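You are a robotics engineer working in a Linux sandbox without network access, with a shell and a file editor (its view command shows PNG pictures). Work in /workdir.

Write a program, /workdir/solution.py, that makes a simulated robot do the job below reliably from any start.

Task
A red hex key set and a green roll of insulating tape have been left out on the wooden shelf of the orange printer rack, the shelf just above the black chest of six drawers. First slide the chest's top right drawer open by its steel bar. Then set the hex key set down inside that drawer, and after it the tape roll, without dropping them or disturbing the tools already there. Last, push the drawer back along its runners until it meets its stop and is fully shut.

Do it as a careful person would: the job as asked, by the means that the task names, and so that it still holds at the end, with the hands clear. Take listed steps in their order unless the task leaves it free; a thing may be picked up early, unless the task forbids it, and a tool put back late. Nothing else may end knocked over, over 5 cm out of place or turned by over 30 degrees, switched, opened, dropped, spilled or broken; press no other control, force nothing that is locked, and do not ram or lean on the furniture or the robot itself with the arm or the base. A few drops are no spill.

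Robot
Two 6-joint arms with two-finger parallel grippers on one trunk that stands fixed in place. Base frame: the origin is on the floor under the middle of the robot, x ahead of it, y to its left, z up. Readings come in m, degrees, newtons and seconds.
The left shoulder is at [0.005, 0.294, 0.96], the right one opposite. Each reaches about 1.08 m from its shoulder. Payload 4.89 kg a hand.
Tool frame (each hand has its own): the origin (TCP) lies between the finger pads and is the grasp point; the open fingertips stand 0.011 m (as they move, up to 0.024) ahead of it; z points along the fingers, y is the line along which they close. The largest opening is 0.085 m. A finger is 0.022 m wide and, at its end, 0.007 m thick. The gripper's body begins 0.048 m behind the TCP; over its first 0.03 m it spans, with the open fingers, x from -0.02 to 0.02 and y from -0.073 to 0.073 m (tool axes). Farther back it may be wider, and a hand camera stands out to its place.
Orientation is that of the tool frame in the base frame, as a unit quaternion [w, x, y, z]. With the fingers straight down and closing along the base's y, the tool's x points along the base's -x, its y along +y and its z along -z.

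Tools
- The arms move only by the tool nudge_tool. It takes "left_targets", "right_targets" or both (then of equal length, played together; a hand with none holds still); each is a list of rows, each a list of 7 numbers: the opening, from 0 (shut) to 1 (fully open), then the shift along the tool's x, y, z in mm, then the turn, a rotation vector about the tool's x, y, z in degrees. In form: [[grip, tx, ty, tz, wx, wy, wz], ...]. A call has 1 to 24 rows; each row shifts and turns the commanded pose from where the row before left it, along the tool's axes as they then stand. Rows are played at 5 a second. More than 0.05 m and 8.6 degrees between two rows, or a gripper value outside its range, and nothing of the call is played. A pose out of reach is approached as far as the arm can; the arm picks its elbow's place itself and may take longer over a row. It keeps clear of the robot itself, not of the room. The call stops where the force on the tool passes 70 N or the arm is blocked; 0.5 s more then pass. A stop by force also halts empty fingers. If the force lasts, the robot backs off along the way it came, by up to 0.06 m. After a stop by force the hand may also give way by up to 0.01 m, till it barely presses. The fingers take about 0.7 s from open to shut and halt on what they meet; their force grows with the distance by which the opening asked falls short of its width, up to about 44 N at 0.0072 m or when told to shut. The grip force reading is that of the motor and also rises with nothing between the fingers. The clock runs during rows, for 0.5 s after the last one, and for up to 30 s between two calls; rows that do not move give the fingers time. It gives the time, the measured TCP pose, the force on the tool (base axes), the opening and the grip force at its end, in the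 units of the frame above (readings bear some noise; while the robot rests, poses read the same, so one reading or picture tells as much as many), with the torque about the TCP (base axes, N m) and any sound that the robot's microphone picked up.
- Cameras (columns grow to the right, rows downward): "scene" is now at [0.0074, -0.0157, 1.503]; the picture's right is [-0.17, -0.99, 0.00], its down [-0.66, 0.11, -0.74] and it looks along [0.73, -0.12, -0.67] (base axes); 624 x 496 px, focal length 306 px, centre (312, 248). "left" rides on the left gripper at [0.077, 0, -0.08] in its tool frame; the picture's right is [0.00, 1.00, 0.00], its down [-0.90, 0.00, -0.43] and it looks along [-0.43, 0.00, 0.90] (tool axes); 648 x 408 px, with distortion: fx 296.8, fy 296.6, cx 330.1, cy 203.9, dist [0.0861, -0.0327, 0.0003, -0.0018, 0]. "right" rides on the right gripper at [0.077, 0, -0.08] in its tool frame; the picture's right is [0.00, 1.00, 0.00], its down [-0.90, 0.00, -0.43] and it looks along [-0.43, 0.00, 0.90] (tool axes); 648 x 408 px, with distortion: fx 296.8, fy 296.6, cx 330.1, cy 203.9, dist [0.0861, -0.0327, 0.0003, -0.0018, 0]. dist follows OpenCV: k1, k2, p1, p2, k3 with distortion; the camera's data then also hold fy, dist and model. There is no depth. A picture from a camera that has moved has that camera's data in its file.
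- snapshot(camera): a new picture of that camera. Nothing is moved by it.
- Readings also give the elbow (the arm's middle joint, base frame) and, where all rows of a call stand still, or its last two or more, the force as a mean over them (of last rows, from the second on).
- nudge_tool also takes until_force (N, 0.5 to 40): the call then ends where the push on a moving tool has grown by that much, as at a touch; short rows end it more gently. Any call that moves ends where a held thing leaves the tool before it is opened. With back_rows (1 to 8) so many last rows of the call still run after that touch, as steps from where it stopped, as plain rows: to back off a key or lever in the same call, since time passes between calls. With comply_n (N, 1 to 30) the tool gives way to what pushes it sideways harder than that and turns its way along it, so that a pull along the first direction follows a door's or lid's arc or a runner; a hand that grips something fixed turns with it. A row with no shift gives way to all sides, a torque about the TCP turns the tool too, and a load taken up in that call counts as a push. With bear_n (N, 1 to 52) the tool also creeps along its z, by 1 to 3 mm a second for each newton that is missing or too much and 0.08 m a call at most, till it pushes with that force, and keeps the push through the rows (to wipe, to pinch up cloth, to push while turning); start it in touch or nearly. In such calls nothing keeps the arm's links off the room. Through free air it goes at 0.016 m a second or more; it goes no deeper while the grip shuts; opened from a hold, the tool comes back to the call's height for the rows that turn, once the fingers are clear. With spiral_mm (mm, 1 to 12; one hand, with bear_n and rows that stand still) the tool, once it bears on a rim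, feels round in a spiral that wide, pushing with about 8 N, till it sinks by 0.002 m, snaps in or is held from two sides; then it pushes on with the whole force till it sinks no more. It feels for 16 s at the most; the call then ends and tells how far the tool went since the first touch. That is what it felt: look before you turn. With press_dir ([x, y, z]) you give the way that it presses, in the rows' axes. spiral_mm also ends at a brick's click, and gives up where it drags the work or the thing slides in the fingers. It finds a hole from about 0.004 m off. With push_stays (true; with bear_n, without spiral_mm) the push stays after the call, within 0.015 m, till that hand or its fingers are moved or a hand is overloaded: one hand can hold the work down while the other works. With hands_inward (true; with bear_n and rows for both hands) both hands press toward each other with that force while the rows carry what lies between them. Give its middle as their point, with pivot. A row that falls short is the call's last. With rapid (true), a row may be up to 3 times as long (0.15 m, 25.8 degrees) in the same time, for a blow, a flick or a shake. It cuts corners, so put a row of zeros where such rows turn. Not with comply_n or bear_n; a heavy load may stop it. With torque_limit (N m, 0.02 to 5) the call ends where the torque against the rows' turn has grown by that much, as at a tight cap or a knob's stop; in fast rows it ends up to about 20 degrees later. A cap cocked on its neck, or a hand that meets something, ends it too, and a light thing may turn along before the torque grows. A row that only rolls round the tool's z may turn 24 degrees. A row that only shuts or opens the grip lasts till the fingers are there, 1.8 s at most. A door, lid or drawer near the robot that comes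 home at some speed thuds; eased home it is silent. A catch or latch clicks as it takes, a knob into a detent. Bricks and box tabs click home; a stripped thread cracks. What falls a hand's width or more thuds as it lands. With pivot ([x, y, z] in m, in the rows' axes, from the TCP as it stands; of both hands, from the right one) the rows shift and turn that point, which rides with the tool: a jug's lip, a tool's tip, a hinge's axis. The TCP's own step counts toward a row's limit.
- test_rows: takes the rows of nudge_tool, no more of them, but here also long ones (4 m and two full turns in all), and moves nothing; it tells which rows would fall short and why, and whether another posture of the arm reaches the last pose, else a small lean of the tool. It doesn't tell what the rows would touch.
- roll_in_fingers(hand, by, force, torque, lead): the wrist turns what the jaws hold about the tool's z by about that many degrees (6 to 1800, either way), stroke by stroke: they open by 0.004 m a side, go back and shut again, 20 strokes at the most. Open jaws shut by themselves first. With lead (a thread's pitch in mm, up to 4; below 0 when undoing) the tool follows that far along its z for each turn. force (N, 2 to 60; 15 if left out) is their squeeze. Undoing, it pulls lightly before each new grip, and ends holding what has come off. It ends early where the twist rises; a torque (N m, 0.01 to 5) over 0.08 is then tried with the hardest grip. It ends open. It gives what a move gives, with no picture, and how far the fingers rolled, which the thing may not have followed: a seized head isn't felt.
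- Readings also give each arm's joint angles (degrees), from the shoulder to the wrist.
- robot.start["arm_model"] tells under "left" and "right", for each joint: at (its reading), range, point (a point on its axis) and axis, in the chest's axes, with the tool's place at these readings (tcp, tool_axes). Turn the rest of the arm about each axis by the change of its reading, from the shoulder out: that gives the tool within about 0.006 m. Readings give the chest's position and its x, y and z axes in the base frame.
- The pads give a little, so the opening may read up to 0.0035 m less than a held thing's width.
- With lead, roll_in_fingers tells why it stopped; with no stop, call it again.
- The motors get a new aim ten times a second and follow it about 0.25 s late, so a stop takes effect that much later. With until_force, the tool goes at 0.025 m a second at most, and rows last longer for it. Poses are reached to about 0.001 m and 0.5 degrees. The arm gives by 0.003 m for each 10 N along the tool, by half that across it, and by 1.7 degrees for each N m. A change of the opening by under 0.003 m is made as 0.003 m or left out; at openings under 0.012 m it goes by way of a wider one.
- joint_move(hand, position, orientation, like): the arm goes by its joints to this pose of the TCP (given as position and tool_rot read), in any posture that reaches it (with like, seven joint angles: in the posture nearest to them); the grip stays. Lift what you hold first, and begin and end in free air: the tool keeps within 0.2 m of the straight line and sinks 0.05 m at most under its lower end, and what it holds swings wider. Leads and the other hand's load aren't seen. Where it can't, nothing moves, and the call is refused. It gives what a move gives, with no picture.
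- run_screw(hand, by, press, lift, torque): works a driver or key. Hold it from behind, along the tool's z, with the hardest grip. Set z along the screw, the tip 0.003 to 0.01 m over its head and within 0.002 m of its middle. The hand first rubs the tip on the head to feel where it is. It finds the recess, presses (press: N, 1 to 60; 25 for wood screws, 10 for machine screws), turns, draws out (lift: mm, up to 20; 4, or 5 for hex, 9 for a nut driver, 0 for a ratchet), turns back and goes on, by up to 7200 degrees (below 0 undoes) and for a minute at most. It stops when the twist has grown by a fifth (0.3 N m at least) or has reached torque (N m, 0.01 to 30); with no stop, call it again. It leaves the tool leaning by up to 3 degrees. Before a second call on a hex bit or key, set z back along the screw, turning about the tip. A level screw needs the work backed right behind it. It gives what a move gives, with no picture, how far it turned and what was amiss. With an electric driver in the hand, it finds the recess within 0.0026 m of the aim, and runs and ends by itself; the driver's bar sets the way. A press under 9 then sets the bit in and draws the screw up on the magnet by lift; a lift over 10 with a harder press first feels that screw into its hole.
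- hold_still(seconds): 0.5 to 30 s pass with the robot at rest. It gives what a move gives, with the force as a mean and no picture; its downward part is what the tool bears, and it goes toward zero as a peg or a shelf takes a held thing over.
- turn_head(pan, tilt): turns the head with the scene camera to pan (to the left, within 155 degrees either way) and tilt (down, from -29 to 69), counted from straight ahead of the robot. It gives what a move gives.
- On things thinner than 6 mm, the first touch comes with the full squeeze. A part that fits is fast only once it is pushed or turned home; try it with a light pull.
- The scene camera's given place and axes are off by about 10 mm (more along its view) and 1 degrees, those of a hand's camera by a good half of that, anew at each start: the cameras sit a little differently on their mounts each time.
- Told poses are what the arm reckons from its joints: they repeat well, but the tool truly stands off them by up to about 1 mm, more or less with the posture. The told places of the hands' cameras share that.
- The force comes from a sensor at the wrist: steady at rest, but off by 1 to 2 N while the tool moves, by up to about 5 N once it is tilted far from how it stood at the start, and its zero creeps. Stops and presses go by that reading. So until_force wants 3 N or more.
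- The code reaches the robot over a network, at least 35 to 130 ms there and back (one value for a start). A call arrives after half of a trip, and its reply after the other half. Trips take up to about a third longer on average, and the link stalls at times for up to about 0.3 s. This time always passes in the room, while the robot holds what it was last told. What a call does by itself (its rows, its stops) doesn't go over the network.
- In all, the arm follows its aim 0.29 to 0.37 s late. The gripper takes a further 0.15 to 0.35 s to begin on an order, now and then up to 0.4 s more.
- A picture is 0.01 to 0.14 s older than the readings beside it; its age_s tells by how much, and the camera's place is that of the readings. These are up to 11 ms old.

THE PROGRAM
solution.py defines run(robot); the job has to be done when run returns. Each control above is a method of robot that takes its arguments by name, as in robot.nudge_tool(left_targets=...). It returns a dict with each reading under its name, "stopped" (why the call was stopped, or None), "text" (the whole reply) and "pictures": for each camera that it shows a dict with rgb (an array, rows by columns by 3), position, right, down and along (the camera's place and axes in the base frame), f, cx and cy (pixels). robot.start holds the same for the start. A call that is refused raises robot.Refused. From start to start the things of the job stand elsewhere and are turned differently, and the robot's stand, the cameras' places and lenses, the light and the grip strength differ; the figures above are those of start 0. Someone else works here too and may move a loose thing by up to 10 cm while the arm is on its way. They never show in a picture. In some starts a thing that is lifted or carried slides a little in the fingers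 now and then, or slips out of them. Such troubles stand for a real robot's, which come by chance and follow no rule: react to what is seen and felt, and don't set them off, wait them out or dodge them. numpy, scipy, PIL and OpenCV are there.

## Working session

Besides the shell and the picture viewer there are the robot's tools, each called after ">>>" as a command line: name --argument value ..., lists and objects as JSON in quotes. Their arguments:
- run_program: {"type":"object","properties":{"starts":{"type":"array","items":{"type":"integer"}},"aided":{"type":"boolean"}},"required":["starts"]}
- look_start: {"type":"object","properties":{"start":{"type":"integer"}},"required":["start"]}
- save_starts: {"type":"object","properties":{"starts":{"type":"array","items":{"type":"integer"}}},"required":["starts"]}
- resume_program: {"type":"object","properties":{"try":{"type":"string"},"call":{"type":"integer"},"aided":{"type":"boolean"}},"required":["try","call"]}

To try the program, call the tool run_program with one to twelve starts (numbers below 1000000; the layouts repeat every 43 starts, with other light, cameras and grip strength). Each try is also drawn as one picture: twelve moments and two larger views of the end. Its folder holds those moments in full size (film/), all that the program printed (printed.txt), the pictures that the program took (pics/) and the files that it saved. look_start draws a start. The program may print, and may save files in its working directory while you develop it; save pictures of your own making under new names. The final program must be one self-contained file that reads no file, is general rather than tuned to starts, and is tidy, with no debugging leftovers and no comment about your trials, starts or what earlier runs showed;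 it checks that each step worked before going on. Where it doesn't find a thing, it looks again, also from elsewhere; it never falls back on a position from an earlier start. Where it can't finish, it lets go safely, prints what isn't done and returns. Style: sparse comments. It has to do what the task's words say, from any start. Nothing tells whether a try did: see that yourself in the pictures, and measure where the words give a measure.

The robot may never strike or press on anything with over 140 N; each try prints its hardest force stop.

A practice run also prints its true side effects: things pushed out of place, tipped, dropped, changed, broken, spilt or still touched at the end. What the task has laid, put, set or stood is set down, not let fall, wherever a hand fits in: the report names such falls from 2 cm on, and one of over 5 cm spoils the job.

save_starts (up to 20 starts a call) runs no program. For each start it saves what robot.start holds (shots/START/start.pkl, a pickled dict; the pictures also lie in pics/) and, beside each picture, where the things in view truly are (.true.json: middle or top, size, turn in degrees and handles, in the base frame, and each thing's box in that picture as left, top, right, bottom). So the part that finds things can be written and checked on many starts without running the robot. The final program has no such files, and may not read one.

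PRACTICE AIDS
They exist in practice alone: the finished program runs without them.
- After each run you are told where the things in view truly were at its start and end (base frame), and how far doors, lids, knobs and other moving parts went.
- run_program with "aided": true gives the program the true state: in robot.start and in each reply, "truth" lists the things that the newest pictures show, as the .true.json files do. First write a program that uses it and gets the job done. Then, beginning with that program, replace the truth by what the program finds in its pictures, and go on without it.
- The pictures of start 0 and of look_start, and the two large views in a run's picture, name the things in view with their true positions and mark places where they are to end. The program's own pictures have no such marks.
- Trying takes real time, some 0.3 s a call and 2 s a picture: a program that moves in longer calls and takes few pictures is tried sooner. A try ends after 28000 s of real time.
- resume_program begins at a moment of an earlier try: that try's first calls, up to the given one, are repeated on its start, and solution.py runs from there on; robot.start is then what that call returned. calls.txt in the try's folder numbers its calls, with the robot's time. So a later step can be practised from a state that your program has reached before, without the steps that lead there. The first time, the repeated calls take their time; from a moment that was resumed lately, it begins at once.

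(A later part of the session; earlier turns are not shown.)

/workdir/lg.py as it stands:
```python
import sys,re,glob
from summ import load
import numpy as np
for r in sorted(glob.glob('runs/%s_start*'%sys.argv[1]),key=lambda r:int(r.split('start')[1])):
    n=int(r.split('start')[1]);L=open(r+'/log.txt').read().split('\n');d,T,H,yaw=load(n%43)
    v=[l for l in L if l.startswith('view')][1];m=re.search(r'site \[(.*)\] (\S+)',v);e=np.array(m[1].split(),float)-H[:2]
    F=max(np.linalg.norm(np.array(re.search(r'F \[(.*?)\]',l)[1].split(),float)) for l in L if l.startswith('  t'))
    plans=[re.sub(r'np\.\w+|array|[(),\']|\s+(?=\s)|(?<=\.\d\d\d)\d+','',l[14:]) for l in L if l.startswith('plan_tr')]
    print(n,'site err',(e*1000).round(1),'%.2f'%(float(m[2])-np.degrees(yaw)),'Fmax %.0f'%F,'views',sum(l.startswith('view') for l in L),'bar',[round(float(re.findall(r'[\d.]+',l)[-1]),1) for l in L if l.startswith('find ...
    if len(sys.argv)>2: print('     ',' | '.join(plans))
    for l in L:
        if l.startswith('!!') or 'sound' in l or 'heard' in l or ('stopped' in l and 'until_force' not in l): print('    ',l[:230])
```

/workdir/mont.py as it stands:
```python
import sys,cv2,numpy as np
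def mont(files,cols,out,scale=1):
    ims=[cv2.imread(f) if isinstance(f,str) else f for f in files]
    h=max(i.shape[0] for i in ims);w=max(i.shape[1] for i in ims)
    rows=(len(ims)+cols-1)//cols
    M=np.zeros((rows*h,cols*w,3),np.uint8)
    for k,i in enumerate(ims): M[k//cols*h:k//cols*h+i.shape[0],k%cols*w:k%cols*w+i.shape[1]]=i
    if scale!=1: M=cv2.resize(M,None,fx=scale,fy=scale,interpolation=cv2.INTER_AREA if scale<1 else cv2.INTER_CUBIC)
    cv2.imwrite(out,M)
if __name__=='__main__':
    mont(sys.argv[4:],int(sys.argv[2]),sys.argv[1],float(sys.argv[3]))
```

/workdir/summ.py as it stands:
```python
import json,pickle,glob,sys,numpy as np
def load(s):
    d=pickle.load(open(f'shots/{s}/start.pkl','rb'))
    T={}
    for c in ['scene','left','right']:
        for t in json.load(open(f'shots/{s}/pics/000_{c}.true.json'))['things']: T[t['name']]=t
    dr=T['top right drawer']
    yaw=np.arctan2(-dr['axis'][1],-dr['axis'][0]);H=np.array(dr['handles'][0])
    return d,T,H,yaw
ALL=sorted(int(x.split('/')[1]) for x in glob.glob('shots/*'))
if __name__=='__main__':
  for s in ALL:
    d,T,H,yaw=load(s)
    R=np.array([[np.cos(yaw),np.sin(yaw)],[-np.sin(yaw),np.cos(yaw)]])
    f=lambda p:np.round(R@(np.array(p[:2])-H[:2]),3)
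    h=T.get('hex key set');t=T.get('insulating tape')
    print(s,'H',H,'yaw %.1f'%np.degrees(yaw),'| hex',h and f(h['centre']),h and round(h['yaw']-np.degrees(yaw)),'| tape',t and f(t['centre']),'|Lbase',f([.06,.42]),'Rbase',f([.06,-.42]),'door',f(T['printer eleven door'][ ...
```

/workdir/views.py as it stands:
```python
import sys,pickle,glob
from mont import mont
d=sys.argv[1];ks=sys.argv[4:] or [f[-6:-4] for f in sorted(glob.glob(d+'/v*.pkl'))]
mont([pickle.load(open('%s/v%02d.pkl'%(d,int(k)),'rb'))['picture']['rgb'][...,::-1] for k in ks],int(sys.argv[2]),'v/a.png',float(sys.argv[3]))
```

>>> run_program --starts '[133,136,137,138,140,141,142,143,144,145,146,148]'

```text
start 133: the program ran to its end; ended at 188 s after 88 calls; force stops 0; side effects: none; picture: runs/011_start133/film.png
truly, at the start (base frame, m): top right drawer middle [0.895, -0.244, 0.718], slid to 0.0 (shut 0.0, open 0.33); hex key set middle [0.77, 0.2, 0.959], turned 0.0 degrees; insulating tape middle [0.792, 0.116, 0.954], turned -62.0 degrees; printer eleven door middle [0.73, -0.218, 1.165], turned to 0.0 degrees (shut 0.0, open 125.0); printer eleven print key middle [0.729, -0.249, 1.369], slid to -0.0 (shut 0.0, open 0.002); printer eleven bed key middle [0.729, -0.223, 1.369], slid to -0.0 (shut 0.0, open 0.002); printer eleven load key middle [0.729, -0.197, 1.369], slid to -0.0 (shut 0.0, open 0.002); left feeder slot dial middle [0.734, -0.322, 1.458], turned to 150.0 degrees (shut 0.0, open 150.0); printer eleven power switch middle [0.733, -0.391, 0.968], turned to 9.0 degrees (shut -9.0, open 9.0); pen pot middle [0.896, -0.236, 1.224], turned -87.0 degrees
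truly, at the end (base frame, m): top right drawer middle [0.895, -0.244, 0.718], slid to -0.0 (shut 0.0, open 0.33); hex key set middle [0.882, -0.076, 0.696], turned 59.0 degrees; insulating tape middle [0.878, -0.2, 0.691], turned -137.0 degrees; cross screwdriver middle [0.837, -0.355, 0.697], turned -94.0 degrees; printer eleven power switch middle [0.733, -0.391, 0.968], turned to 9.0 degrees (shut -9.0, open 9.0); middle right drawer middle [0.895, -0.244, 0.57], slid to 0.0 (shut 0.0, open 0.33); glue stick middle [0.977, -0.295, 0.73], turned -90.0 degrees; pliers middle [0.972, -0.121, 0.69], turned -90.0 degrees; filament spool middle [0.775, -0.569, 0.66], turned 180.0 degrees; printer eleven door middle [0.73, -0.218, 1.165], turned to 0.0 degrees (shut 0.0, open 125.0); bottom right drawer middle [0.895, -0.244, 0.422], slid to 0.0 (shut 0.0, open 0.33); torch middle [1.087, -0.244, 0.704], turned -90.0 degrees
truly, parts that move: top right drawer slides from 0 (shut) to 330 (open) mm: 0 at the start, 0 to 290.1 on the way, -0 at the end; printer eleven door turns from 0 (shut) to 125 (open) degrees: 0 at the start, 0 to 0 on the way, 0 at the end; printer eleven print key slides from 0 (shut) to 2 (open) mm: -0 at the start, -0 to -0 on the way, -0 at the end; printer eleven bed key slides from 0 (shut) to 2 (open) mm: -0 at the start, -0 to -0 on the way, -0 at the end; printer eleven load key slides from 0 (shut) to 2 (open) mm: -0 at the start, -0 to -0 on the way, -0 at the end; left feeder slot dial turns from 0 (shut) to 150 (open) degrees: 150 at the start, 150 to 150 on the way, 150 at the end; printer eleven power switch turns from -9 (shut) to 9 (open) degrees: 9 at the start, 9 to 9 on the way, 9 at the end; printer eleven print bed slides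 from 0 (shut) to 215 (open) mm: 88 at the start, 88 to 88 on the way, 88 at the end

start 136: the program ran to its end; ended at 205 s after 90 calls; force stops 0; side effects: none; picture: runs/011_start136/film.png
truly, at the start (base frame, m): top right drawer middle [0.895, -0.145, 0.718], slid to 0.0 (shut 0.0, open 0.33); hex key set middle [0.81, 0.296, 0.959], turned 153.0 degrees; insulating tape middle [0.821, 0.175, 0.954], turned 69.0 degrees; printer eleven door middle [0.73, -0.118, 1.165], turned to 0.0 degrees (shut 0.0, open 125.0); printer eleven print key middle [0.729, -0.149, 1.369], slid to -0.0 (shut 0.0, open 0.002); printer eleven bed key middle [0.729, -0.123, 1.369], slid to -0.0 (shut 0.0, open 0.002); printer eleven load key middle [0.729, -0.097, 1.369], slid to -0.0 (shut 0.0, open 0.002); printer eleven power switch middle [0.733, -0.291, 0.968], turned to 9.0 degrees (shut -9.0, open 9.0); pen pot middle [0.896, -0.136, 1.224], turned -87.0 degrees; build plate middle [0.917, -0.115, 1.18], turned -90.0 degrees; printer eleven print bed middle [0.929, -0.115, 1.165], slid to 0.088 (shut 0.0, open 0.215); printer eleven print head middle [0.932, -0.14, 1.316], slid to 0.025 (shut -0.1, open 0.1); printer twelve door middle [0.734, -0.571, 1.165], turned to 0.0 degrees (shut 0.0, open 125.0)
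truly, at the end (base frame, m): top right drawer middle [0.895, -0.145, 0.718], slid to -0.0 (shut 0.0, open 0.33); hex key set middle [0.877, -0.033, 0.696], turned -119.0 degrees; insulating tape middle [0.912, -0.338, 0.691], turned -21.0 degrees; cross screwdriver middle [0.837, -0.255, 0.697], turned -94.0 degrees; printer eleven power switch middle [0.733, -0.291, 0.968], turned to 9.0 degrees (shut -9.0, open 9.0); middle right drawer middle [0.895, -0.145, 0.57], slid to 0.0 (shut 0.0, open 0.33); glue stick middle [0.977, -0.195, 0.73], turned -90.0 degrees; pliers middle [0.972, -0.021, 0.69], turned -90.0 degrees; printer eleven door middle [0.73, -0.118, 1.165], turned to 0.0 degrees (shut 0.0, open 125.0); filament spool middle [0.775, -0.469, 0.66], turned 180.0 degrees; printer eleven load key middle [0.729, -0.097, 1.369], slid to -0.0 (shut 0.0, open 0.002); printer eleven bed key middle [0.729, -0.123, 1.369], slid to -0.0 (shut 0.0, open 0.002); bottom right drawer middle [0.895, -0.145, 0.422], slid to 0.0 (shut 0.0, open 0.33); printer eleven print key middle [0.729, -0.149, 1.369], slid to -0.0 (shut 0.0, open 0.002); torch middle [1.087, -0.145, 0.704], turned -90.0 degrees
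truly, parts that move: top right drawer slides from 0 (shut) to 330 (open) mm: 0 at the start, 0 to 310.7 on the way, -0 at the end; printer eleven door turns from 0 (shut) to 125 (open) degrees: 0 at the start, 0 to 0 on the way, 0 at the end; printer eleven print key slides from 0 (shut) to 2 (open) mm: -0 at the start, -0 to -0 on the way, -0 at the end; printer eleven bed key slides from 0 (shut) to 2 (open) mm: -0 at the start, -0 to -0 on the way, -0 at the end; printer eleven load key slides from 0 (shut) to 2 (open) mm: -0 at the start, -0 to -0 on the way, -0 at the end; printer eleven power switch turns from -9 (shut) to 9 (open) degrees: 9 at the start, 9 to 9 on the way, 9 at the end; printer eleven print bed slides from 0 (shut) to 215 (open) mm: 88 at the start, 88 to 88 on the way, 88 at the end; printer eleven print head slides from -100 (shut) to 100 (open) mm: 25 at the start, 25 to 25 on the way, 25 at the end

start 137: the program ran to its end; ended at 189 s after 81 calls; force stops 0; side effects: none; picture: runs/011_start137/film.png
truly, at the start (base frame, m): top right drawer middle [0.995, -0.245, 0.718], slid to 0.0 (shut 0.0, open 0.33); hex key set middle [0.87, 0.2, 0.959], turned 0.0 degrees; insulating tape middle [0.848, 0.126, 0.954], turned -153.0 degrees; printer eleven door middle [0.83, -0.218, 1.165], turned to 0.0 degrees (shut 0.0, open 125.0); printer eleven print key middle [0.829, -0.249, 1.369], slid to -0.0 (shut 0.0, open 0.002); printer eleven bed key middle [0.829, -0.223, 1.369], slid to -0.0 (shut 0.0, open 0.002); printer eleven load key middle [0.829, -0.197, 1.369], slid to -0.0 (shut 0.0, open 0.002)
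truly, at the end (base frame, m): top right drawer middle [0.995, -0.245, 0.718], slid to 0.0 (shut 0.0, open 0.33); hex key set middle [0.964, -0.086, 0.696], turned 61.0 degrees; insulating tape middle [0.978, -0.194, 0.691], turned 178.0 degrees; cross screwdriver middle [0.937, -0.355, 0.697], turned -94.0 degrees; printer eleven power switch middle [0.833, -0.391, 0.968], turned to 9.0 degrees (shut -9.0, open 9.0); middle right drawer middle [0.995, -0.245, 0.57], slid to 0.0 (shut 0.0, open 0.33); glue stick middle [1.077, -0.295, 0.73], turned -90.0 degrees; pliers middle [1.072, -0.121, 0.69], turned -90.0 degrees; printer eleven door middle [0.83, -0.218, 1.165], turned to 0.0 degrees (shut 0.0, open 125.0); bottom right drawer middle [0.995, -0.245, 0.422], slid to 0.0 (shut 0.0, open 0.33)
truly, parts that move: top right drawer slides from 0 (shut) to 330 (open) mm: 0 at the start, 0 to 305.9 on the way, 0 at the end; printer eleven door turns from 0 (shut) to 125 (open) degrees: 0 at the start, 0 to 0 on the way, 0 at the end; printer eleven print key slides from 0 (shut) to 2 (open) mm: -0 at the start, -0 to -0 on the way, -0 at the end; printer eleven bed key slides from 0 (shut) to 2 (open) mm: -0 at the start, -0 to -0 on the way, -0 at the end; printer eleven load key slides from 0 (shut) to 2 (open) mm: -0 at the start, -0 to -0 on the way, -0 at the end; printer eleven power switch turns from -9 (shut) to 9 (open) degrees: 9 at the start, 9 to 9 on the way, 9 at the end; printer eleven print bed slides from 0 (shut) to 215 (open) mm: 88 at the start, 88 to 88 on the way, 88 at the end; middle right drawer slides from 0 (shut) to 330 (open) mm: 0 at the start, 0 to 0 on the way, 0 at the end

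start 138: the program ran to its end; ended at 194 s after 84 calls; force stops 0; side effects: none; picture: runs/011_start138/film.png
truly, at the start (base frame, m): top right drawer middle [0.895, -0.245, 0.718], slid to 0.0 (shut 0.0, open 0.33); hex key set middle [0.83, 0.237, 0.959], turned 179.0 degrees; insulating tape middle [0.808, 0.093, 0.954], turned 170.0 degrees; printer eleven door middle [0.73, -0.218, 1.165], turned to 0.0 degrees (shut 0.0, open 125.0); printer eleven print key middle [0.729, -0.249, 1.369], slid to -0.0 (shut 0.0, open 0.002); printer eleven bed key middle [0.729, -0.223, 1.369], slid to -0.0 (shut 0.0, open 0.002); printer eleven load key middle [0.729, -0.197, 1.369], slid to -0.0 (shut 0.0, open 0.002); printer eleven power switch middle [0.733, -0.391, 0.968], turned to 9.0 degrees (shut -9.0, open 9.0); left feeder slot dial middle [0.733, -0.322, 1.458], turned to 150.0 degrees (shut 0.0, open 150.0); pen pot middle [0.896, -0.236, 1.224], turned -87.0 degrees; right feeder slot dial middle [0.738, -0.511, 1.458], turned to 0.0 degrees (shut 0.0, open 150.0); build plate middle [0.917, -0.215, 1.18], turned -90.0 degrees; printer eleven print bed middle [0.929, -0.215, 1.165], slid to 0.088 (shut 0.0, open 0.215); printer twelve door middle [0.734, -0.671, 1.165], turned to 0.0 degrees (shut 0.0, open 125.0); printer eleven print head middle [0.932, -0.24, 1.316], slid to 0.025 (shut -0.1, open 0.1)
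truly, at the end (base frame, m): top right drawer middle [0.895, -0.245, 0.718], slid to 0.0 (shut 0.0, open 0.33); hex key set middle [0.866, -0.079, 0.696], turned -121.0 degrees; insulating tape middle [0.879, -0.197, 0.691], turned 35.0 degrees; cross screwdriver middle [0.837, -0.355, 0.697], turned -94.0 degrees; printer eleven power switch middle [0.733, -0.391, 0.968], turned to 9.0 degrees (shut -9.0, open 9.0); middle right drawer middle [0.895, -0.245, 0.57], slid to 0.0 (shut 0.0, open 0.33); glue stick middle [0.977, -0.295, 0.73], turned -90.0 degrees; pliers middle [0.972, -0.121, 0.69], turned -90.0 degrees; filament spool middle [0.775, -0.569, 0.66], turned 180.0 degrees; printer eleven door middle [0.73, -0.218, 1.165], turned to 0.0 degrees (shut 0.0, open 125.0); bottom right drawer middle [0.895, -0.245, 0.422], slid to 0.0 (shut 0.0, open 0.33)
truly, parts that move: top right drawer slides from 0 (shut) to 330 (open) mm: 0 at the start, 0 to 307.4 on the way, 0 at the end; printer eleven door turns from 0 (shut) to 125 (open) degrees: 0 at the start, 0 to 0 on the way, 0 at the end; printer eleven print key slides from 0 (shut) to 2 (open) mm: -0 at the start, -0 to -0 on the way, -0 at the end; printer eleven bed key slides from 0 (shut) to 2 (open) mm: -0 at the start, -0 to -0 on the way, -0 at the end; printer eleven load key slides from 0 (shut) to 2 (open) mm: -0 at the start, -0 to -0 on the way, -0 at the end; printer eleven power switch turns from -9 (shut) to 9 (open) degrees: 9 at the start, 9 to 9 on the way, 9 at the end; left feeder slot dial turns from 0 (shut) to 150 (open) degrees: 150 at the start, 150 to 150 on the way, 150 at the end; right feeder slot dial turns from 0 (shut) to 150 (open) degrees: 0 at the start, 0 to 0 on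 the way, 0 at the end

start 140: the program ran to its end; ended at 187 s after 92 calls; force stops 0; side effects: none; picture: runs/011_start140/film.png
truly, at the start (base frame, m): top right drawer middle [1.045, -0.644, 0.718], slid to 0.0 (shut 0.0, open 0.33); hex key set middle [0.92, -0.2, 0.959], turned 0.0 degrees; insulating tape middle [0.898, -0.315, 0.954], turned -92.0 degrees
truly, at the end (base frame, m): top right drawer middle [1.045, -0.644, 0.718], slid to -0.0 (shut 0.0, open 0.33); insulating tape middle [1.027, -0.605, 0.691], turned -154.0 degrees; printer eleven power switch middle [0.883, -0.791, 0.968], turned to 9.0 degrees (shut -9.0, open 9.0); middle right drawer middle [1.045, -0.644, 0.57], slid to 0.0 (shut 0.0, open 0.33); filament spool middle [0.925, -0.969, 0.66], turned 180.0 degrees; bottom right drawer middle [1.045, -0.644, 0.422], slid to 0.0 (shut 0.0, open 0.33); printer eleven door middle [0.88, -0.618, 1.165], turned to 0.0 degrees (shut 0.0, open 125.0); taped foam apron middle [0.767, -1.08, 0.92], its own corners [[0.653, -0.9, 0.877], [0.653, -1.26, 0.878], [0.885, -1.26, 0.948], [0.885, -0.9, 0.948]], 97% lying open
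truly, parts that move: top right drawer slides from 0 (shut) to 330 (open) mm: 0 at the start, 0 to 306.4 on the way, -0 at the end; printer eleven door turns from 0 (shut) to 125 (open) degrees: 0 at the start, 0 to 0 on the way, 0 at the end; printer eleven print bed slides from 0 (shut) to 215 (open) mm: 88 at the start, 88 to 88 on the way, 88 at the end; middle right drawer slides from 0 (shut) to 330 (open) mm: 0 at the start, 0 to 0 on the way, 0 at the end; bottom right drawer slides from 0 (shut) to 330 (open) mm: 0 at the start, 0 to 0 on the way, 0 at the end; printer eleven load key slides from 0 (shut) to 2 (open) mm: -0 at the start, -0 to -0 on the way, -0 at the end; printer eleven bed key slides from 0 (shut) to 2 (open) mm: -0 at the start, -0 to -0 on the way, -0 at the end; printer eleven print key slides from 0 (shut) to 2 (open) mm: -0 at the start, -0 to -0 on the way, -0 at the end

start 141: the program ran to its end; ended at 194 s after 92 calls; force stops 0; side effects: none; picture: runs/011_start141/film.png
truly, at the start (base frame, m): top right drawer middle [0.995, -0.245, 0.718], slid to 0.0 (shut 0.0, open 0.33); hex key set middle [0.87, 0.2, 0.959], turned 0.0 degrees; insulating tape middle [0.866, 0.121, 0.954], turned -60.0 degrees; printer eleven door middle [0.83, -0.218, 1.165], turned to 0.0 degrees (shut 0.0, open 125.0); printer eleven power switch middle [0.833, -0.391, 0.968], turned to 9.0 degrees (shut -9.0, open 9.0); printer twelve door middle [0.834, -0.671, 1.165], turned to 0.0 degrees (shut 0.0, open 125.0); taped foam apron middle [0.717, -0.68, 0.92], its own corners [[0.603, -0.5, 0.877], [0.603, -0.86, 0.878], [0.835, -0.86, 0.948], [0.835, -0.5, 0.948]], 97% lying open; pen pot middle [0.996, -0.236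, 1.224], turned -87.0 degrees; build plate middle [1.017, -0.215, 1.18], turned -90.0 degrees
truly, at the end (base frame, m): top right drawer middle [0.995, -0.245, 0.718], slid to -0.0 (shut 0.0, open 0.33); hex key set middle [0.992, -0.207, 0.696], turned -59.0 degrees; insulating tape middle [0.975, -0.103, 0.691], turned -15.0 degrees; cross screwdriver middle [0.937, -0.355, 0.697], turned -94.0 degrees; printer eleven power switch middle [0.833, -0.391, 0.968], turned to 9.0 degrees (shut -9.0, open 9.0); middle right drawer middle [0.995, -0.245, 0.57], slid to 0.0 (shut 0.0, open 0.33); glue stick middle [1.077, -0.295, 0.73], turned -90.0 degrees; pliers middle [1.072, -0.121, 0.69], turned -90.0 degrees; filament spool middle [0.875, -0.569, 0.66], turned 180.0 degrees; printer eleven door middle [0.83, -0.218, 1.165], turned to 0.0 degrees (shut 0.0, open 125.0); bottom right drawer middle [0.995, -0.245, 0.422], slid to 0.0 (shut 0.0, open 0.33)
truly, parts that move: top right drawer slides from 0 (shut) to 330 (open) mm: 0 at the start, 0 to 309.3 on the way, -0 at the end; printer eleven door turns from 0 (shut) to 125 (open) degrees: 0 at the start, 0 to 0 on the way, 0 at the end; printer eleven power switch turns from -9 (shut) to 9 (open) degrees: 9 at the start, 9 to 9 on the way, 9 at the end; printer twelve door turns from 0 (shut) to 125 (open) degrees: 0 at the start, 0 to 0 on the way, 0 at the end; printer eleven print bed slides from 0 (shut) to 215 (open) mm: 88 at the start, 88 to 88 on the way, 88 at the end; middle right drawer slides from 0 (shut) to 330 (open) mm: 0 at the start, 0 to 0 on the way, 0 at the end; bottom right drawer slides from 0 (shut) to 330 (open) mm: 0 at the start, 0 to 0 on the way, 0 at the end; dryer power switch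 turns from -9 (shut) to 9 (open) degrees: 9 at the start, 9 to 9 on the way, 9 at the end

start 142: the program ran to its end; ended at 184 s after 80 calls; force stops 0; side effects: none; picture: runs/011_start142/film.png
truly, at the start (base frame, m): top right drawer middle [0.995, -0.245, 0.718], slid to 0.0 (shut 0.0, open 0.33); hex key set middle [0.846, 0.189, 0.959], turned 165.0 degrees; insulating tape middle [0.86, 0.046, 0.954], turned 120.0 degrees; printer eleven door middle [0.83, -0.218, 1.165], turned to 0.0 degrees (shut 0.0, open 125.0); printer eleven print key middle [0.829, -0.249, 1.369], slid to -0.0 (shut 0.0, open 0.002); printer eleven bed key middle [0.829, -0.223, 1.369], slid to -0.0 (shut 0.0, open 0.002); printer eleven load key middle [0.829, -0.197, 1.369], slid to -0.0 (shut 0.0, open 0.002); left feeder slot dial middle [0.833, -0.322, 1.458], turned to 150.0 degrees (shut 0.0, open 150.0); printer eleven power switch middle [0.833, -0.391, 0.968], turned to 9.0 degrees (shut -9.0, open 9.0)
truly, at the end (base frame, m): top right drawer middle [0.995, -0.245, 0.718], slid to 0.0 (shut 0.0, open 0.33); hex key set middle [0.964, -0.083, 0.696], turned -119.0 degrees; insulating tape middle [0.979, -0.205, 0.691], turned 90.0 degrees; cross screwdriver middle [0.937, -0.355, 0.697], turned -94.0 degrees; middle right drawer middle [0.995, -0.245, 0.57], slid to 0.0 (shut 0.0, open 0.33); glue stick middle [1.077, -0.295, 0.73], turned -90.0 degrees; pliers middle [1.072, -0.121, 0.69], turned -90.0 degrees; printer eleven door middle [0.83, -0.218, 1.165], turned to 0.0 degrees (shut 0.0, open 125.0); bottom right drawer middle [0.995, -0.245, 0.422], slid to 0.0 (shut 0.0, open 0.33)
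truly, parts that move: top right drawer slides from 0 (shut) to 330 (open) mm: 0 at the start, 0 to 305.4 on the way, 0 at the end; printer eleven door turns from 0 (shut) to 125 (open) degrees: 0 at the start, 0 to 0 on the way, 0 at the end; printer eleven print key slides from 0 (shut) to 2 (open) mm: -0 at the start, -0 to -0 on the way, -0 at the end; printer eleven bed key slides from 0 (shut) to 2 (open) mm: -0 at the start, -0 to -0 on the way, -0 at the end; printer eleven load key slides from 0 (shut) to 2 (open) mm: -0 at the start, -0 to -0 on the way, -0 at the end; left feeder slot dial turns from 0 (shut) to 150 (open) degrees: 150 at the start, 150 to 150 on the way, 150 at the end; printer eleven power switch turns from -9 (shut) to 9 (open) degrees: 9 at the start, 9 to 9 on the way, 9 at the end; printer eleven print bed slides from 0 (shut) to 215 (open) mm: 88 at the start, 88 to 88 on the way, 88 at the end

start 143: the program ran to its end; ended at 183 s after 81 calls; force stops 0; side effects: none; picture: runs/011_start143/film.png
truly, at the start (base frame, m): top right drawer middle [0.995, -0.645, 0.718], slid to 0.0 (shut 0.0, open 0.33); hex key set middle [0.879, -0.186, 0.959], turned -24.0 degrees; insulating tape middle [0.908, -0.291, 0.954], turned 86.0 degrees; printer eleven door middle [0.83, -0.618, 1.165], turned to 0.0 degrees (shut 0.0, open 125.0)
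truly, at the end (base frame, m): top right drawer middle [0.995, -0.645, 0.718], slid to 0.0 (shut 0.0, open 0.33); hex key set middle [0.961, -0.564, 0.696], turned -119.0 degrees; insulating tape middle [1.041, -0.818, 0.691], turned 56.0 degrees; cross screwdriver middle [0.937, -0.755, 0.697], turned -94.0 degrees; printer eleven power switch middle [0.833, -0.791, 0.968], turned to 9.0 degrees (shut -9.0, open 9.0); middle right drawer middle [0.995, -0.645, 0.57], slid to 0.0 (shut 0.0, open 0.33); glue stick middle [1.077, -0.695, 0.73], turned -90.0 degrees; pliers middle [1.072, -0.521, 0.69], turned -90.0 degrees; adhesive can spray button middle [0.87, 0.14, 1.211], slid to -0.0 (shut 0.0, open 0.003); adhesive spray can middle [0.87, 0.14, 1.071], turned -90.0 degrees; printer eleven door middle [0.83, -0.618, 1.165], turned to 0.0 degrees (shut 0.0, open 125.0); bottom right drawer middle [0.995, -0.645, 0.422], slid to 0.0 (shut 0.0, open 0.33)
truly, parts that move: top right drawer slides from 0 (shut) to 330 (open) mm: 0 at the start, 0 to 306.7 on the way, 0 at the end; printer eleven door turns from 0 (shut) to 125 (open) degrees: 0 at the start, 0 to 0 on the way, 0 at the end; printer eleven print bed slides from 0 (shut) to 215 (open) mm: 88 at the start, 88 to 88 on the way, 88 at the end; middle right drawer slides from 0 (shut) to 330 (open) mm: 0 at the start, 0 to 0 on the way, 0 at the end; bottom right drawer slides from 0 (shut) to 330 (open) mm: 0 at the start, 0 to 0 on the way, 0 at the end; spray trigger turns from 0 (shut) to 24 (open) degrees: -0 at the start, -0 to -0 on the way, -0 at the end; dryer lid turns from 0 (shut) to 100 (open) degrees: -0 at the start, -0 to -0 on the way, -0 at the end; printer eleven power switch turns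 from -9 (shut) to 9 (open) degrees: 9 at the start, 9 to 9 on the way, 9 at the end

start 144: the program ran to its end; ended at 203 s after 92 calls; force stops 0; side effects: none; picture: runs/011_start144/film.png
truly, at the start (base frame, m): top right drawer middle [1.089, 0.036, 0.718], slid to 0.0 (shut 0.0, open 0.33); hex key set middle [0.663, 0.288, 0.959], turned -142.0 degrees; insulating tape middle [0.793, 0.214, 0.954], turned 125.0 degrees; adhesive can spray button middle [0.445, 0.502, 1.211], slid to -0.0 (shut 0.0, open 0.003); adhesive spray can middle [0.445, 0.502, 1.071], turned -45.0 degrees; filament coil middle [0.576, 0.453, 1.029], turned -45.0 degrees; filament spool middle [0.574, 0.451, 0.977], turned -5.0 degrees
truly, at the end (base frame, m): top right drawer middle [1.089, 0.036, 0.718], slid to -0.0 (shut 0.0, open 0.33); hex key set middle [0.962, 0.136, 0.696], turned -69.0 degrees; insulating tape middle [1.046, 0.052, 0.691], turned 51.0 degrees; cross screwdriver middle [1.125, -0.083, 0.697], turned -49.0 degrees; printer eleven power switch middle [1.077, -0.183, 0.968], turned to 9.0 degrees (shut -9.0, open 9.0); middle right drawer middle [1.089, 0.036, 0.57], slid to 0.0 (shut 0.0, open 0.33); adhesive spray can middle [0.445, 0.502, 1.071], turned -45.0 degrees; filament spool middle [1.233, -0.279, 0.66], turned -135.0 degrees; filament spool middle [0.574, 0.451, 0.977], turned -5.0 degrees; bottom right drawer middle [1.089, 0.036, 0.422], slid to 0.0 (shut 0.0, open 0.33); filament coil middle [0.576, 0.453, 1.029], turned -45.0 degrees; printer eleven door middle [0.953, -0.063, 1.165], turned to 0.0 degrees (shut 0.0, open 125.0)
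truly, parts that move: top right drawer slides from 0 (shut) to 330 (open) mm: 0 at the start, 0 to 306.8 on the way, -0 at the end; adhesive can spray button slides from 0 (shut) to 3 (open) mm: -0 at the start, -0 to -0 on the way, -0 at the end; printer eleven door turns from 0 (shut) to 125 (open) degrees: 0 at the start, 0 to 0 on the way, 0 at the end; printer eleven print bed slides from 0 (shut) to 215 (open) mm: 88 at the start, 88 to 88 on the way, 88 at the end; middle right drawer slides from 0 (shut) to 330 (open) mm: 0 at the start, 0 to 0 on the way, 0 at the end; bottom right drawer slides from 0 (shut) to 330 (open) mm: 0 at the start, 0 to 0 on the way, 0 at the end; dryer dry key slides from 0 (shut) to 2 (open) mm: -0 at the start, -0 to -0 on the way, -0 at the end; dryer power switch turns from -9 (shut) to 9 (open) degrees: 9 at the start, 9 to 9 on the way, 9 at the end

start 145: the program ran to its end; ended at 190 s after 84 calls; force stops 0; side effects: none; picture: runs/011_start145/film.png
truly, at the start (base frame, m): top right drawer middle [1.045, -0.645, 0.718], slid to 0.0 (shut 0.0, open 0.33); hex key set middle [0.896, -0.204, 0.959], turned 139.0 degrees; insulating tape middle [0.924, -0.341, 0.954], turned 122.0 degrees
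truly, at the end (base frame, m): top right drawer middle [1.045, -0.645, 0.718], slid to 0.0 (shut 0.0, open 0.33); hex key set middle [1.074, -0.786, 0.696], turned 120.0 degrees; printer eleven power switch middle [0.883, -0.791, 0.968], turned to 9.0 degrees (shut -9.0, open 9.0); middle right drawer middle [1.045, -0.645, 0.57], slid to 0.0 (shut 0.0, open 0.33); filament spool middle [0.925, -0.969, 0.66], turned 180.0 degrees; bottom right drawer middle [1.045, -0.645, 0.422], slid to 0.0 (shut 0.0, open 0.33); printer eleven door middle [0.88, -0.618, 1.165], turned to 0.0 degrees (shut 0.0, open 125.0); adhesive spray can middle [0.92, 0.14, 1.071], turned -90.0 degrees
truly, parts that move: top right drawer slides from 0 (shut) to 330 (open) mm: 0 at the start, 0 to 304.8 on the way, 0 at the end; printer eleven power switch turns from -9 (shut) to 9 (open) degrees: 9 at the start, 9 to 9 on the way, 9 at the end; printer eleven door turns from 0 (shut) to 125 (open) degrees: 0 at the start, 0 to 0 on the way, 0 at the end; printer eleven print bed slides from 0 (shut) to 215 (open) mm: 88 at the start, 88 to 88 on the way, 88 at the end; middle right drawer slides from 0 (shut) to 330 (open) mm: 0 at the start, 0 to 0 on the way, 0 at the end; bottom right drawer slides from 0 (shut) to 330 (open) mm: 0 at the start, 0 to 0 on the way, 0 at the end; dryer dry key slides from 0 (shut) to 2 (open) mm: -0 at the start, -0 to -0 on the way, -0 at the end; dryer power switch turns from -9 (shut) to 9 (open) degrees: 9 at the start, 9 to 9 on the way, 9 at the end

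start 146: the program ran to its end; ended at 220 s after 105 calls; force stops 0; side effects: none; picture: runs/011_start146/film.png
truly, at the start (base frame, m): top right drawer middle [1.045, 0.006, 0.718], slid to 0.0 (shut 0.0, open 0.33); hex key set middle [0.966, 0.449, 0.959], turned -139.0 degrees; insulating tape middle [0.92, 0.302, 0.954], turned -38.0 degrees
truly, at the end (base frame, m): top right drawer middle [1.045, 0.006, 0.718], slid to -0.0 (shut 0.0, open 0.33); hex key set middle [1.026, 0.163, 0.696], turned -119.0 degrees; printer eleven power switch middle [0.883, -0.141, 0.968], turned to 9.0 degrees (shut -9.0, open 9.0); middle right drawer middle [1.045, 0.006, 0.57], slid to 0.0 (shut 0.0, open 0.33); glue stick middle [1.127, -0.045, 0.73], turned -90.0 degrees; pliers middle [1.122, 0.129, 0.69], turned -90.0 degrees; printer twelve door middle [0.884, -0.421, 1.165], turned to 0.0 degrees (shut 0.0, open 125.0); filament spool middle [0.925, -0.319, 0.66], turned 180.0 degrees; taped foam apron middle [0.767, -0.43, 0.92], its own corners [[0.653, -0.25, 0.877], [0.653, -0.61, 0.878], [0.885, -0.61, 0.948], [0.885, -0.25, 0.948]], 97% lying open; bottom right drawer middle [1.045, 0.006, 0.422], slid to 0.0 (shut 0.0, open 0.33); printer eleven door middle [0.88, 0.032, 1.165], turned to 0.0 degrees (shut 0.0, open 125.0); right feeder slot dial middle [0.889, -0.261, 1.458], turned to 0.0 degrees (shut 0.0, open 150.0); torch middle [1.237, 0.006, 0.704], turned -90.0 degrees
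truly, parts that move: top right drawer slides from 0 (shut) to 330 (open) mm: 0 at the start, 0 to 307.3 on the way, -0 at the end; printer eleven power switch turns from -9 (shut) to 9 (open) degrees: 9 at the start, 9 to 9 on the way, 9 at the end; printer eleven door turns from 0 (shut) to 125 (open) degrees: 0 at the start, 0 to 0 on the way, 0 at the end; middle right drawer slides from 0 (shut) to 330 (open) mm: 0 at the start, 0 to 0 on the way, 0 at the end; bottom right drawer slides from 0 (shut) to 330 (open) mm: 0 at the start, 0 to 0 on the way, 0 at the end; printer eleven print bed slides from 0 (shut) to 215 (open) mm: 88 at the start, 88 to 88 on the way, 88 at the end; spray trigger turns from 0 (shut) to 24 (open) degrees: -0 at the start, -0 to -0 on the way, -0 at the end; dryer power switch turns from -9 (shut) to 9 (open) degrees: 9 at the start, 9 to 9 on the way, 9 at the end
the fingers missed the tape roll

start 148: the program ran to its end; ended at 188 s after 82 calls; force stops 0; side effects: none; picture: runs/011_start148/film.png
truly, at the start (base frame, m): top right drawer middle [1.045, -0.195, 0.718], slid to 0.0 (shut 0.0, open 0.33); hex key set middle [0.963, 0.259, 0.959], turned 165.0 degrees; insulating tape middle [0.956, 0.168, 0.954], turned -99.0 degrees; printer eleven door middle [0.88, -0.168, 1.165], turned to 0.0 degrees (shut 0.0, open 125.0); printer eleven print key middle [0.879, -0.199, 1.369], slid to -0.0 (shut 0.0, open 0.002); printer eleven bed key middle [0.879, -0.173, 1.369], slid to -0.0 (shut 0.0, open 0.002); printer eleven load key middle [0.879, -0.147, 1.369], slid to -0.0 (shut 0.0, open 0.002); left feeder slot dial middle [0.883, -0.272, 1.458], turned to 150.0 degrees (shut 0.0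, open 150.0)
truly, at the end (base frame, m): top right drawer middle [1.045, -0.195, 0.718], slid to 0.0 (shut 0.0, open 0.33); hex key set middle [1.029, -0.035, 0.696], turned -120.0 degrees; insulating tape middle [1.028, -0.158, 0.691], turned -159.0 degrees; cross screwdriver middle [0.987, -0.305, 0.697], turned -94.0 degrees; printer eleven power switch middle [0.883, -0.341, 0.968], turned to 9.0 degrees (shut -9.0, open 9.0); middle right drawer middle [1.045, -0.195, 0.57], slid to 0.0 (shut 0.0, open 0.33); glue stick middle [1.127, -0.245, 0.73], turned -90.0 degrees; pliers middle [1.122, -0.071, 0.69], turned -90.0 degrees; filament spool middle [0.925, -0.519, 0.66], turned 180.0 degrees; bottom right drawer middle [1.045, -0.195, 0.422], slid to 0.0 (shut 0.0, open 0.33); printer eleven door middle [0.88, -0.168, 1.165], turned to 0.0 degrees (shut 0.0, open 125.0); torch middle [1.237, -0.195, 0.704], turned -90.0 degrees
truly, parts that move: top right drawer slides from 0 (shut) to 330 (open) mm: 0 at the start, 0 to 305.6 on the way, 0 at the end; printer eleven door turns from 0 (shut) to 125 (open) degrees: 0 at the start, 0 to 0 on the way, 0 at the end; printer eleven print key slides from 0 (shut) to 2 (open) mm: -0 at the start, -0 to -0 on the way, -0 at the end; printer eleven bed key slides from 0 (shut) to 2 (open) mm: -0 at the start, -0 to -0 on the way, -0 at the end; printer eleven load key slides from 0 (shut) to 2 (open) mm: -0 at the start, -0 to -0 on the way, -0 at the end; left feeder slot dial turns from 0 (shut) to 150 (open) degrees: 150 at the start, 150 to 150 on the way, 150 at the end; printer eleven power switch turns from -9 (shut) to 9 (open) degrees: 9 at the start, 9 to 9 on the way, 9 at the end; middle right drawer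 slides from 0 (shut) to 330 (open) mm: 0 at the start, 0 to 0 on the way, 0 at the end
```

```bash
cd /workdir && python3 lg.py 011 p | cut -c1-330
```

```text
133 site err [0.1 2. ] -0.99 Fmax 29 views 16 bar [11.6, 11.7, 11.9] high ['0.1', '-0.1'] drawer-mis ['1.3', '0.6']
      left 361.413 [0 0 0] 0.054 [-0.132 0.16  60. ] 0.088 | left 345 [0 0 0] 0.085 [ -0.132 0.04  270. ] 0.108
136 site err [ 1.  -2.6] 1.02 Fmax 24 views 18 bar [12.1, 12.4, 11.9] high ['0.9', '0.4'] drawer-mis ['0.8', '0.8']
      left 332.355 [0 0 0] 0.066 [-0.152 0.115  60. ] 0.114 | left 135 [12 0 0] 0.085 [ -0.107 -0.14  120. ] 0.100 | left 0 [-24 0 0] 0.085 [ -0.122 -0.185  270. ] 0.079
137 site err [ 0.7 -1. ] 0.10 Fmax 28 views 16 bar [11.5, 12.2, 12.1] high ['0.8', '0.6'] drawer-mis ['1.0', '0.5']
      left 359.964 [0 0 0] 0.046 [-0.162 0.16  60. ] 0.079 | left 300 [-12 0 0] 0.085 [ -0.147 0.055  270. ] 0.101
138 site err [0.  2.5] -0.91 Fmax 24 views 16 bar [11.5, 11.5, 12.2] high ['0.9', '0.6'] drawer-mis ['1.2', '0.5']
      left -0.320 [0 0 0] 0.066 [-0.164 0.16  60. ] 0.079 | left 15 [0 0 0] 0.085 [ -0.149 0.04  240. ] 0.107
140 site err [ 0.9 -1.3] -0.08 Fmax 34 views 19 bar [11.8, 12.4, 12.4] high ['0.9', '0.9'] drawer-mis ['1.7', '0.7']
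      right -0.142 [-12 0 0] 0.066 [-0.148 0.16  60. ] 0.092 | right 150 [12 0 0] 0.085 [-0.148 0.055  90. ] 0.101 | right 150 [24 0 0] 0.085 [-0.148 0.04  90. ] 0.094 | right 150 [36 0 0] 0.085 [-0.148 0.04  90. ] 0.083
141 site err [0.9 0.1] 0.40 Fmax 29 views 19 bar [11.6, 11.9, 12.0] high ['0.1', '0.4'] drawer-mis ['1.0', '1.1']
      left 359.949 [-12 0 0] 0.054 [ -0.136 0.04  300. ] 0.080 | left 359.723 [-12 0 0] 0.066 [ -0.136 0.04  300. ] 0.094 | left 0.402 [-24 0 0] 0.066 [ -0.136 0.04  300. ] 0.097 | left 195 [12 0 0] 0.085 [ -0.151 0.145  240. ] 0.093
142 site err [ 0.9 -1.5] 0.03 Fmax 26 views 16 bar [11.8, 12.2, 12.2] high ['-0.3', '0.3'] drawer-mis ['1.3', '0.4']
      left 344.800 [0 0 0] 0.066 [-0.162 0.16  60. ] 0.106 | left 300 [-24 0 0] 0.085 [ -0.147 0.04  270. ] 0.091
143 site err [ 0.4 -0.9] 0.84 Fmax 20 views 16 bar [11.3, 11.6, 11.7] high ['-0.4', '-0.0'] drawer-mis ['0.7']
      right 155.495 [12 0 0] 0.066 [-0.163 0.085  60. ] 0.092 | right 150 [24 0 0] 0.085 [ -0.088 -0.17  120. ] 0.083
144 site err [-0.5  2.7] 0.67 Fmax 27 views 19 bar [11.6, 11.9, 11.8] high ['0.8', '0.2'] drawer-mis ['1.1', '0.4']
      right 353.048 [-36 0 0] 0.066 [-0.148 0.16  90. ] 0.077 | right 351.032 [-24. 9. 0.] 0.066 [-0.148 0.16  60. ] 0.071 | right 351.433 [-36. 9. 0.] 0.066 [-0.148 0.16  60. ] 0.051 | right 345 [-24 0 0] 0.085 [ -0.148 0.04  270. ] 0.096
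145 site err [0.6 1.4] 0.18 Fmax 21 views 16 bar [11.9, 12.4, 12.3] high ['1.1', '0.3'] drawer-mis ['1.6', '0.6']
      right 138.721 [12 0 0] 0.066 [ -0.102 -0.14  120. ] 0.094 | right 300 [-24 0 0] 0.085 [ -0.147 0.04  270. ] 0.091
146 site err [0.9 1.4] 0.73 Fmax 23 views 23 bar [11.8, 11.0, 12.0] high ['0.5', '0.5'] drawer-mis ['1.2', '0.4']
      left -138.776 [24 0 0] 0.066 [ -0.149 0.16  240. ] 0.096 | left 300 [-24 0 0] 0.085 [ -0.149 0.04  270. ] 0.086 | left 300 [-24 0 0] 0.085 [ -0.149 0.04  270. ] 0.074 | left 285 [-32 8 0] 0.082 [ -0.149 0.04  270. ] 0.056 | left 285 [-32 8 0] 0.074 [ -0.149 0.04  270. ] 0.036
       t 133.0 l 1 [0.121  0.2784 0.9905] F [-3.2  0.6  9. ] w 0.0 [ -8  57  36 109  60 -76]  stopped in row 1 (left hand): the held thing left the tool; the commanded pose is now the measured one
     !! the fingers missed the tape roll
       t 214.3 l 6 [0.0007 0.0009 0.7634] F [-13.1  -6.7  -3.4] w 0.0115 [ 25  99  33 231 116  86]   heard: thud
148 site err [ 0.9 -2.9] -0.04 Fmax 24 views 16 bar [12.0, 12.4, 13.2] high ['0.4', '-0.0'] drawer-mis ['0.9', '0.8']
      left 344.534 [-12 0 0] 0.066 [-0.147 0.16  60. ] 0.094 | left 150 [24 0 0] 0.085 [-0.147 0.04  90. ] 0.094
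```

```bash
cd /workdir && awk '/find_thing hex \[-0/{f=1} f' runs/011_start146/log.txt | cut -c1-190 | head -75; python3 views.py runs/011_start146 4 0.62 10 11 12 13 14 15 16 17 18 19 20 21
```

```text
find_thing hex [-0.1455  0.1564] h59.3 mis 1.2
  t 102.2 l 15 [-0.0288  0.3796  1.2045] F [-2.  -1.8 -2.5] w 0.0851 [  -6   24   63  115   95 -155]  
  t 103.1 l 1 [-0.0283  0.3775  1.2067] F [-1.2 -1.1 -3.2] w 0.0851 [  -6   24   63  116   95 -155]  
view 10 left site [0.8699 0.0064] 0.73 out 0.3075
find_thing tap [0.0579 0.2945] h0.0 mis 0.5
find_thing hex None
plan_transfer (('left', np.int64(300), array([-24,   0,   0]), np.float64(0.085), array([ -0.1495,   0.04  , 270.    ])), np.float64(0.08648271033517282))
  t 108.2 l 15 [0.0339 0.3361 1.0597] F [ 0.7 -0.7  0.8] w 0.0851 [-10  43  48 100  68 -68]  
view 11 left site [0.8699 0.0064] 0.73 out 0.3075
find_thing tap [0.0542 0.2965] h0.0 mis 0.3
find_thing hex None
  t 110.8 l 3 [0.0406 0.3198 1.0164] F [-0.1 -0.7  0.6] w 0.0851 [ -9  44  53 106  68 -66]  
view 12 left site [0.8699 0.0064] 0.73 out 0.3075
find_thing tap [0.0934 0.279 ] h0.0 mis 0.2
find_thing hex None
  t 113.7 l 3 [0.0309 0.3375 1.061 ] F [ 1.  -1.   0.4] w 0.0851 [-10  42  49 100  67 -68]  
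plan_transfer (('left', np.int64(300), array([-24,   0,   0]), np.float64(0.085), array([ -0.1495,   0.04  , 270.    ])), np.float64(0.07478361720585823))
  t 115.9 l 2 [0.0695 0.3214 1.0602] F [ 0.2 -0.6  0.3] w 0.0851 [ -9  50  36  95  68 -66]  
view 13 left site [0.8699 0.0064] 0.73 out 0.3075
find_thing tap [0.1259 0.265 ] h0.0 mis 0.4
find_thing hex None
  t 119.2 l 2 [0.0693 0.3181 1.061 ] F [ 0.3 -0.3  0.1] w 0.0851 [ -9  50  36  95  68 -66]  
plan_transfer (('left', np.int64(285), array([-32,   8,   0]), np.float64(0.082), array([ -0.1495,   0.04  , 270.    ])), np.float64(0.05669313947544197))
  t 121.6 l 1 [0.0693 0.3182 1.0611] F [ 0.5 -0.3  0.1] w 0.0825 [ -9  50  36  95  68 -66]  
  t 122.9 l 3 [0.0928 0.324  1.0593] F [-0.  -1.6 -0.2] w 0.0825 [-11  51  37 101  59 -79]  
view 14 left site [0.8699 0.0064] 0.73 out 0.3075
find_thing tap [0.1275 0.2649] h0.0 mis 0.4
find_thing hex None
  t 125.6 l 3 [0.107  0.3003 1.0167] F [-0.  -1.6 -0.2] w 0.0825 [ -9  55  36 104  60 -78]  
view 15 left site [0.8699 0.0064] 0.73 out 0.3075
find_thing tap [0.1267 0.265 ] h0.0 mis 0.3
find_thing hex None
  t 129.6 l 9 [0.1202 0.2768 0.976 ] F [-0.  -1.2  1. ] w 0.0825 [ -7  58  36 109  60 -75] {'until_force': 5} 
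view 16 left site [0.8699 0.0064] 0.73 out 0.3075
find_thing tap [0.1266 0.2647] h0.0 mis 0.3
find_thing hex None
  t 133.0 l 1 [0.121  0.2784 0.9905] F [-3.2  0.6  9. ] w 0.0 [ -8  57  36 109  60 -76]  stopped in row 1 (left hand): the held thing left the tool; the commanded pose is now the measured on
  t 135.5 l 1 [0.1211 0.2786 0.9906] F [ 0.2 -1.5  0.4] w 0.0821 [ -8  57  37 110  60 -76]  
  t 136.8 l 3 [0.1219 0.2777 1.05  ] F [ 0.2 -1.2  0. ] w 0.0821 [ -7  58  26  99  60 -75]  
  t 138.2 l 1 [0.1219 0.2777 1.0503] F [ 0.1 -1.3  0.4] w 0.0851 [ -7  58  26  99  60 -75]  
!! the fingers missed the tape roll
  t 141.3 l 12 [0.0447 0.4057 1.1303] F [-0.4 -0.8 -1. ] w 0.0851 [-9 44 36 95 88 -8]  
view 17 left site [0.8699 0.0064] 0.73 out 0.3075
find_thing tap [0.1448 0.2614] h0.0 mis 0.5
find_thing hex None
plan_transfer (('left', np.int64(285), array([-32,   8,   0]), np.float64(0.074), array([ -0.1495,   0.04  , 270.    ])), np.float64(0.036170724944346824))
  t 144.5 l 1 [0.0448 0.4053 1.1302] F [-0.6 -0.6 -1.1] w 0.074 [-9 44 36 95 88 -8]  
  t 147.4 l 11 [0.1109 0.3202 1.0585] F [ 0.3 -0.9  0.5] w 0.074 [-10  56  28  97  60 -79]  
view 18 left site [0.8699 0.0064] 0.73 out 0.3075
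find_thing tap [0.1508 0.2601] h0.0 mis 0.4
find_thing hex None
  t 150.7 l 3 [0.13   0.296  1.0178] F [ 0.7 -0.9  0.4] w 0.074 [ -9  61  25 100  60 -77]  
view 19 left site [0.8699 0.0064] 0.73 out 0.3075
find_thing tap [0.1503 0.26  ] h0.0 mis 0.3
find_thing hex None
  t 154.6 l 9 [0.1438 0.2715 0.9751] F [ 0.2 -0.9  0.4] w 0.074 [ -7  65  24 103  60 -75] {'until_force': 5} 
view 20 left site [0.8699 0.0064] 0.73 out 0.3075
find_thing tap [0.1502 0.2601] h0.0 mis 0.4
find_thing hex None
  t 157.9 l 1 [0.1438 0.2716 0.9758] F [ 1.  -1.2  3. ] w 0.0603 [ -7  65  23 102  60 -75]  
  t 163.4 l 24 [-0.1538  0.1403  0.9469] F [ 1.4 -0.8  0.5] w 0.0603 [  2  26  96 135  59 -80]  
  t 166.2 l 11 [-0.153   0.0529  0.7517] F [ 0.8 -0.8  0.7] w 0.0603 [  9  48  95 158  61 -74]  
view 21 left site [0.8699 0.0064] 0.73 out 0.3075
  t 169.4 l 15 [-0.1529  0.0526  0.7128] F [ 1.5 -1.3  1.1] w 0.0603 [  9  53  94 162  61 -74] {'until_force': 4} stopped in row 12 (left hand): the force on the tool changed by as much as w
  t 170.8 l 1 [-0.153   0.0526  0.7128] F [ 1.1 -1.4  1. ] w 0.0759 [  9  53  94 162  61 -74]  
set_down high by 0.5 mm
  t 173.7 l 7 [-0.1529  0.0527  0.8692] F [ 1.2 -0.4  0.5] w 0.0759 [  9  37  93 146  61 -74]  
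  t 175.0 l 1 [-0.1517  0.0526  0.8692] F [ 1.1 -0.6  0.2] w 0.0851 [  9  37  93 145  61 -74]  
  t 178.5 l 14 [-0.1941  0.0104  0.9049] F [-0.4 -1.  -1.2] w 0.0851 [  25   34   86  134   96 -155]  
view 22 left site [0.8699 0.0064] 0.73 out 0.3075
find_thing tap [-0.1452  0.0366] h0.0 mis 0.4
  t 184.8 l 24 [-0.35   -0.002   0.9204] F [-0.3 -1.  -1.8] w 0.0851 [ 35  20 110 150 104  13]  
  t 186.2 l 4 [-0.3708 -0.0004  0.9206] F [-1.  -1.3 -1.5] w 0.0851 [ 37  18 113 152 105  35]  
view 23 left site [0.8699 0.0064] 0.73 out 0.3075
find_bar (array([0.3127, 0.0036]), np.float64(12.008174475470838))
```

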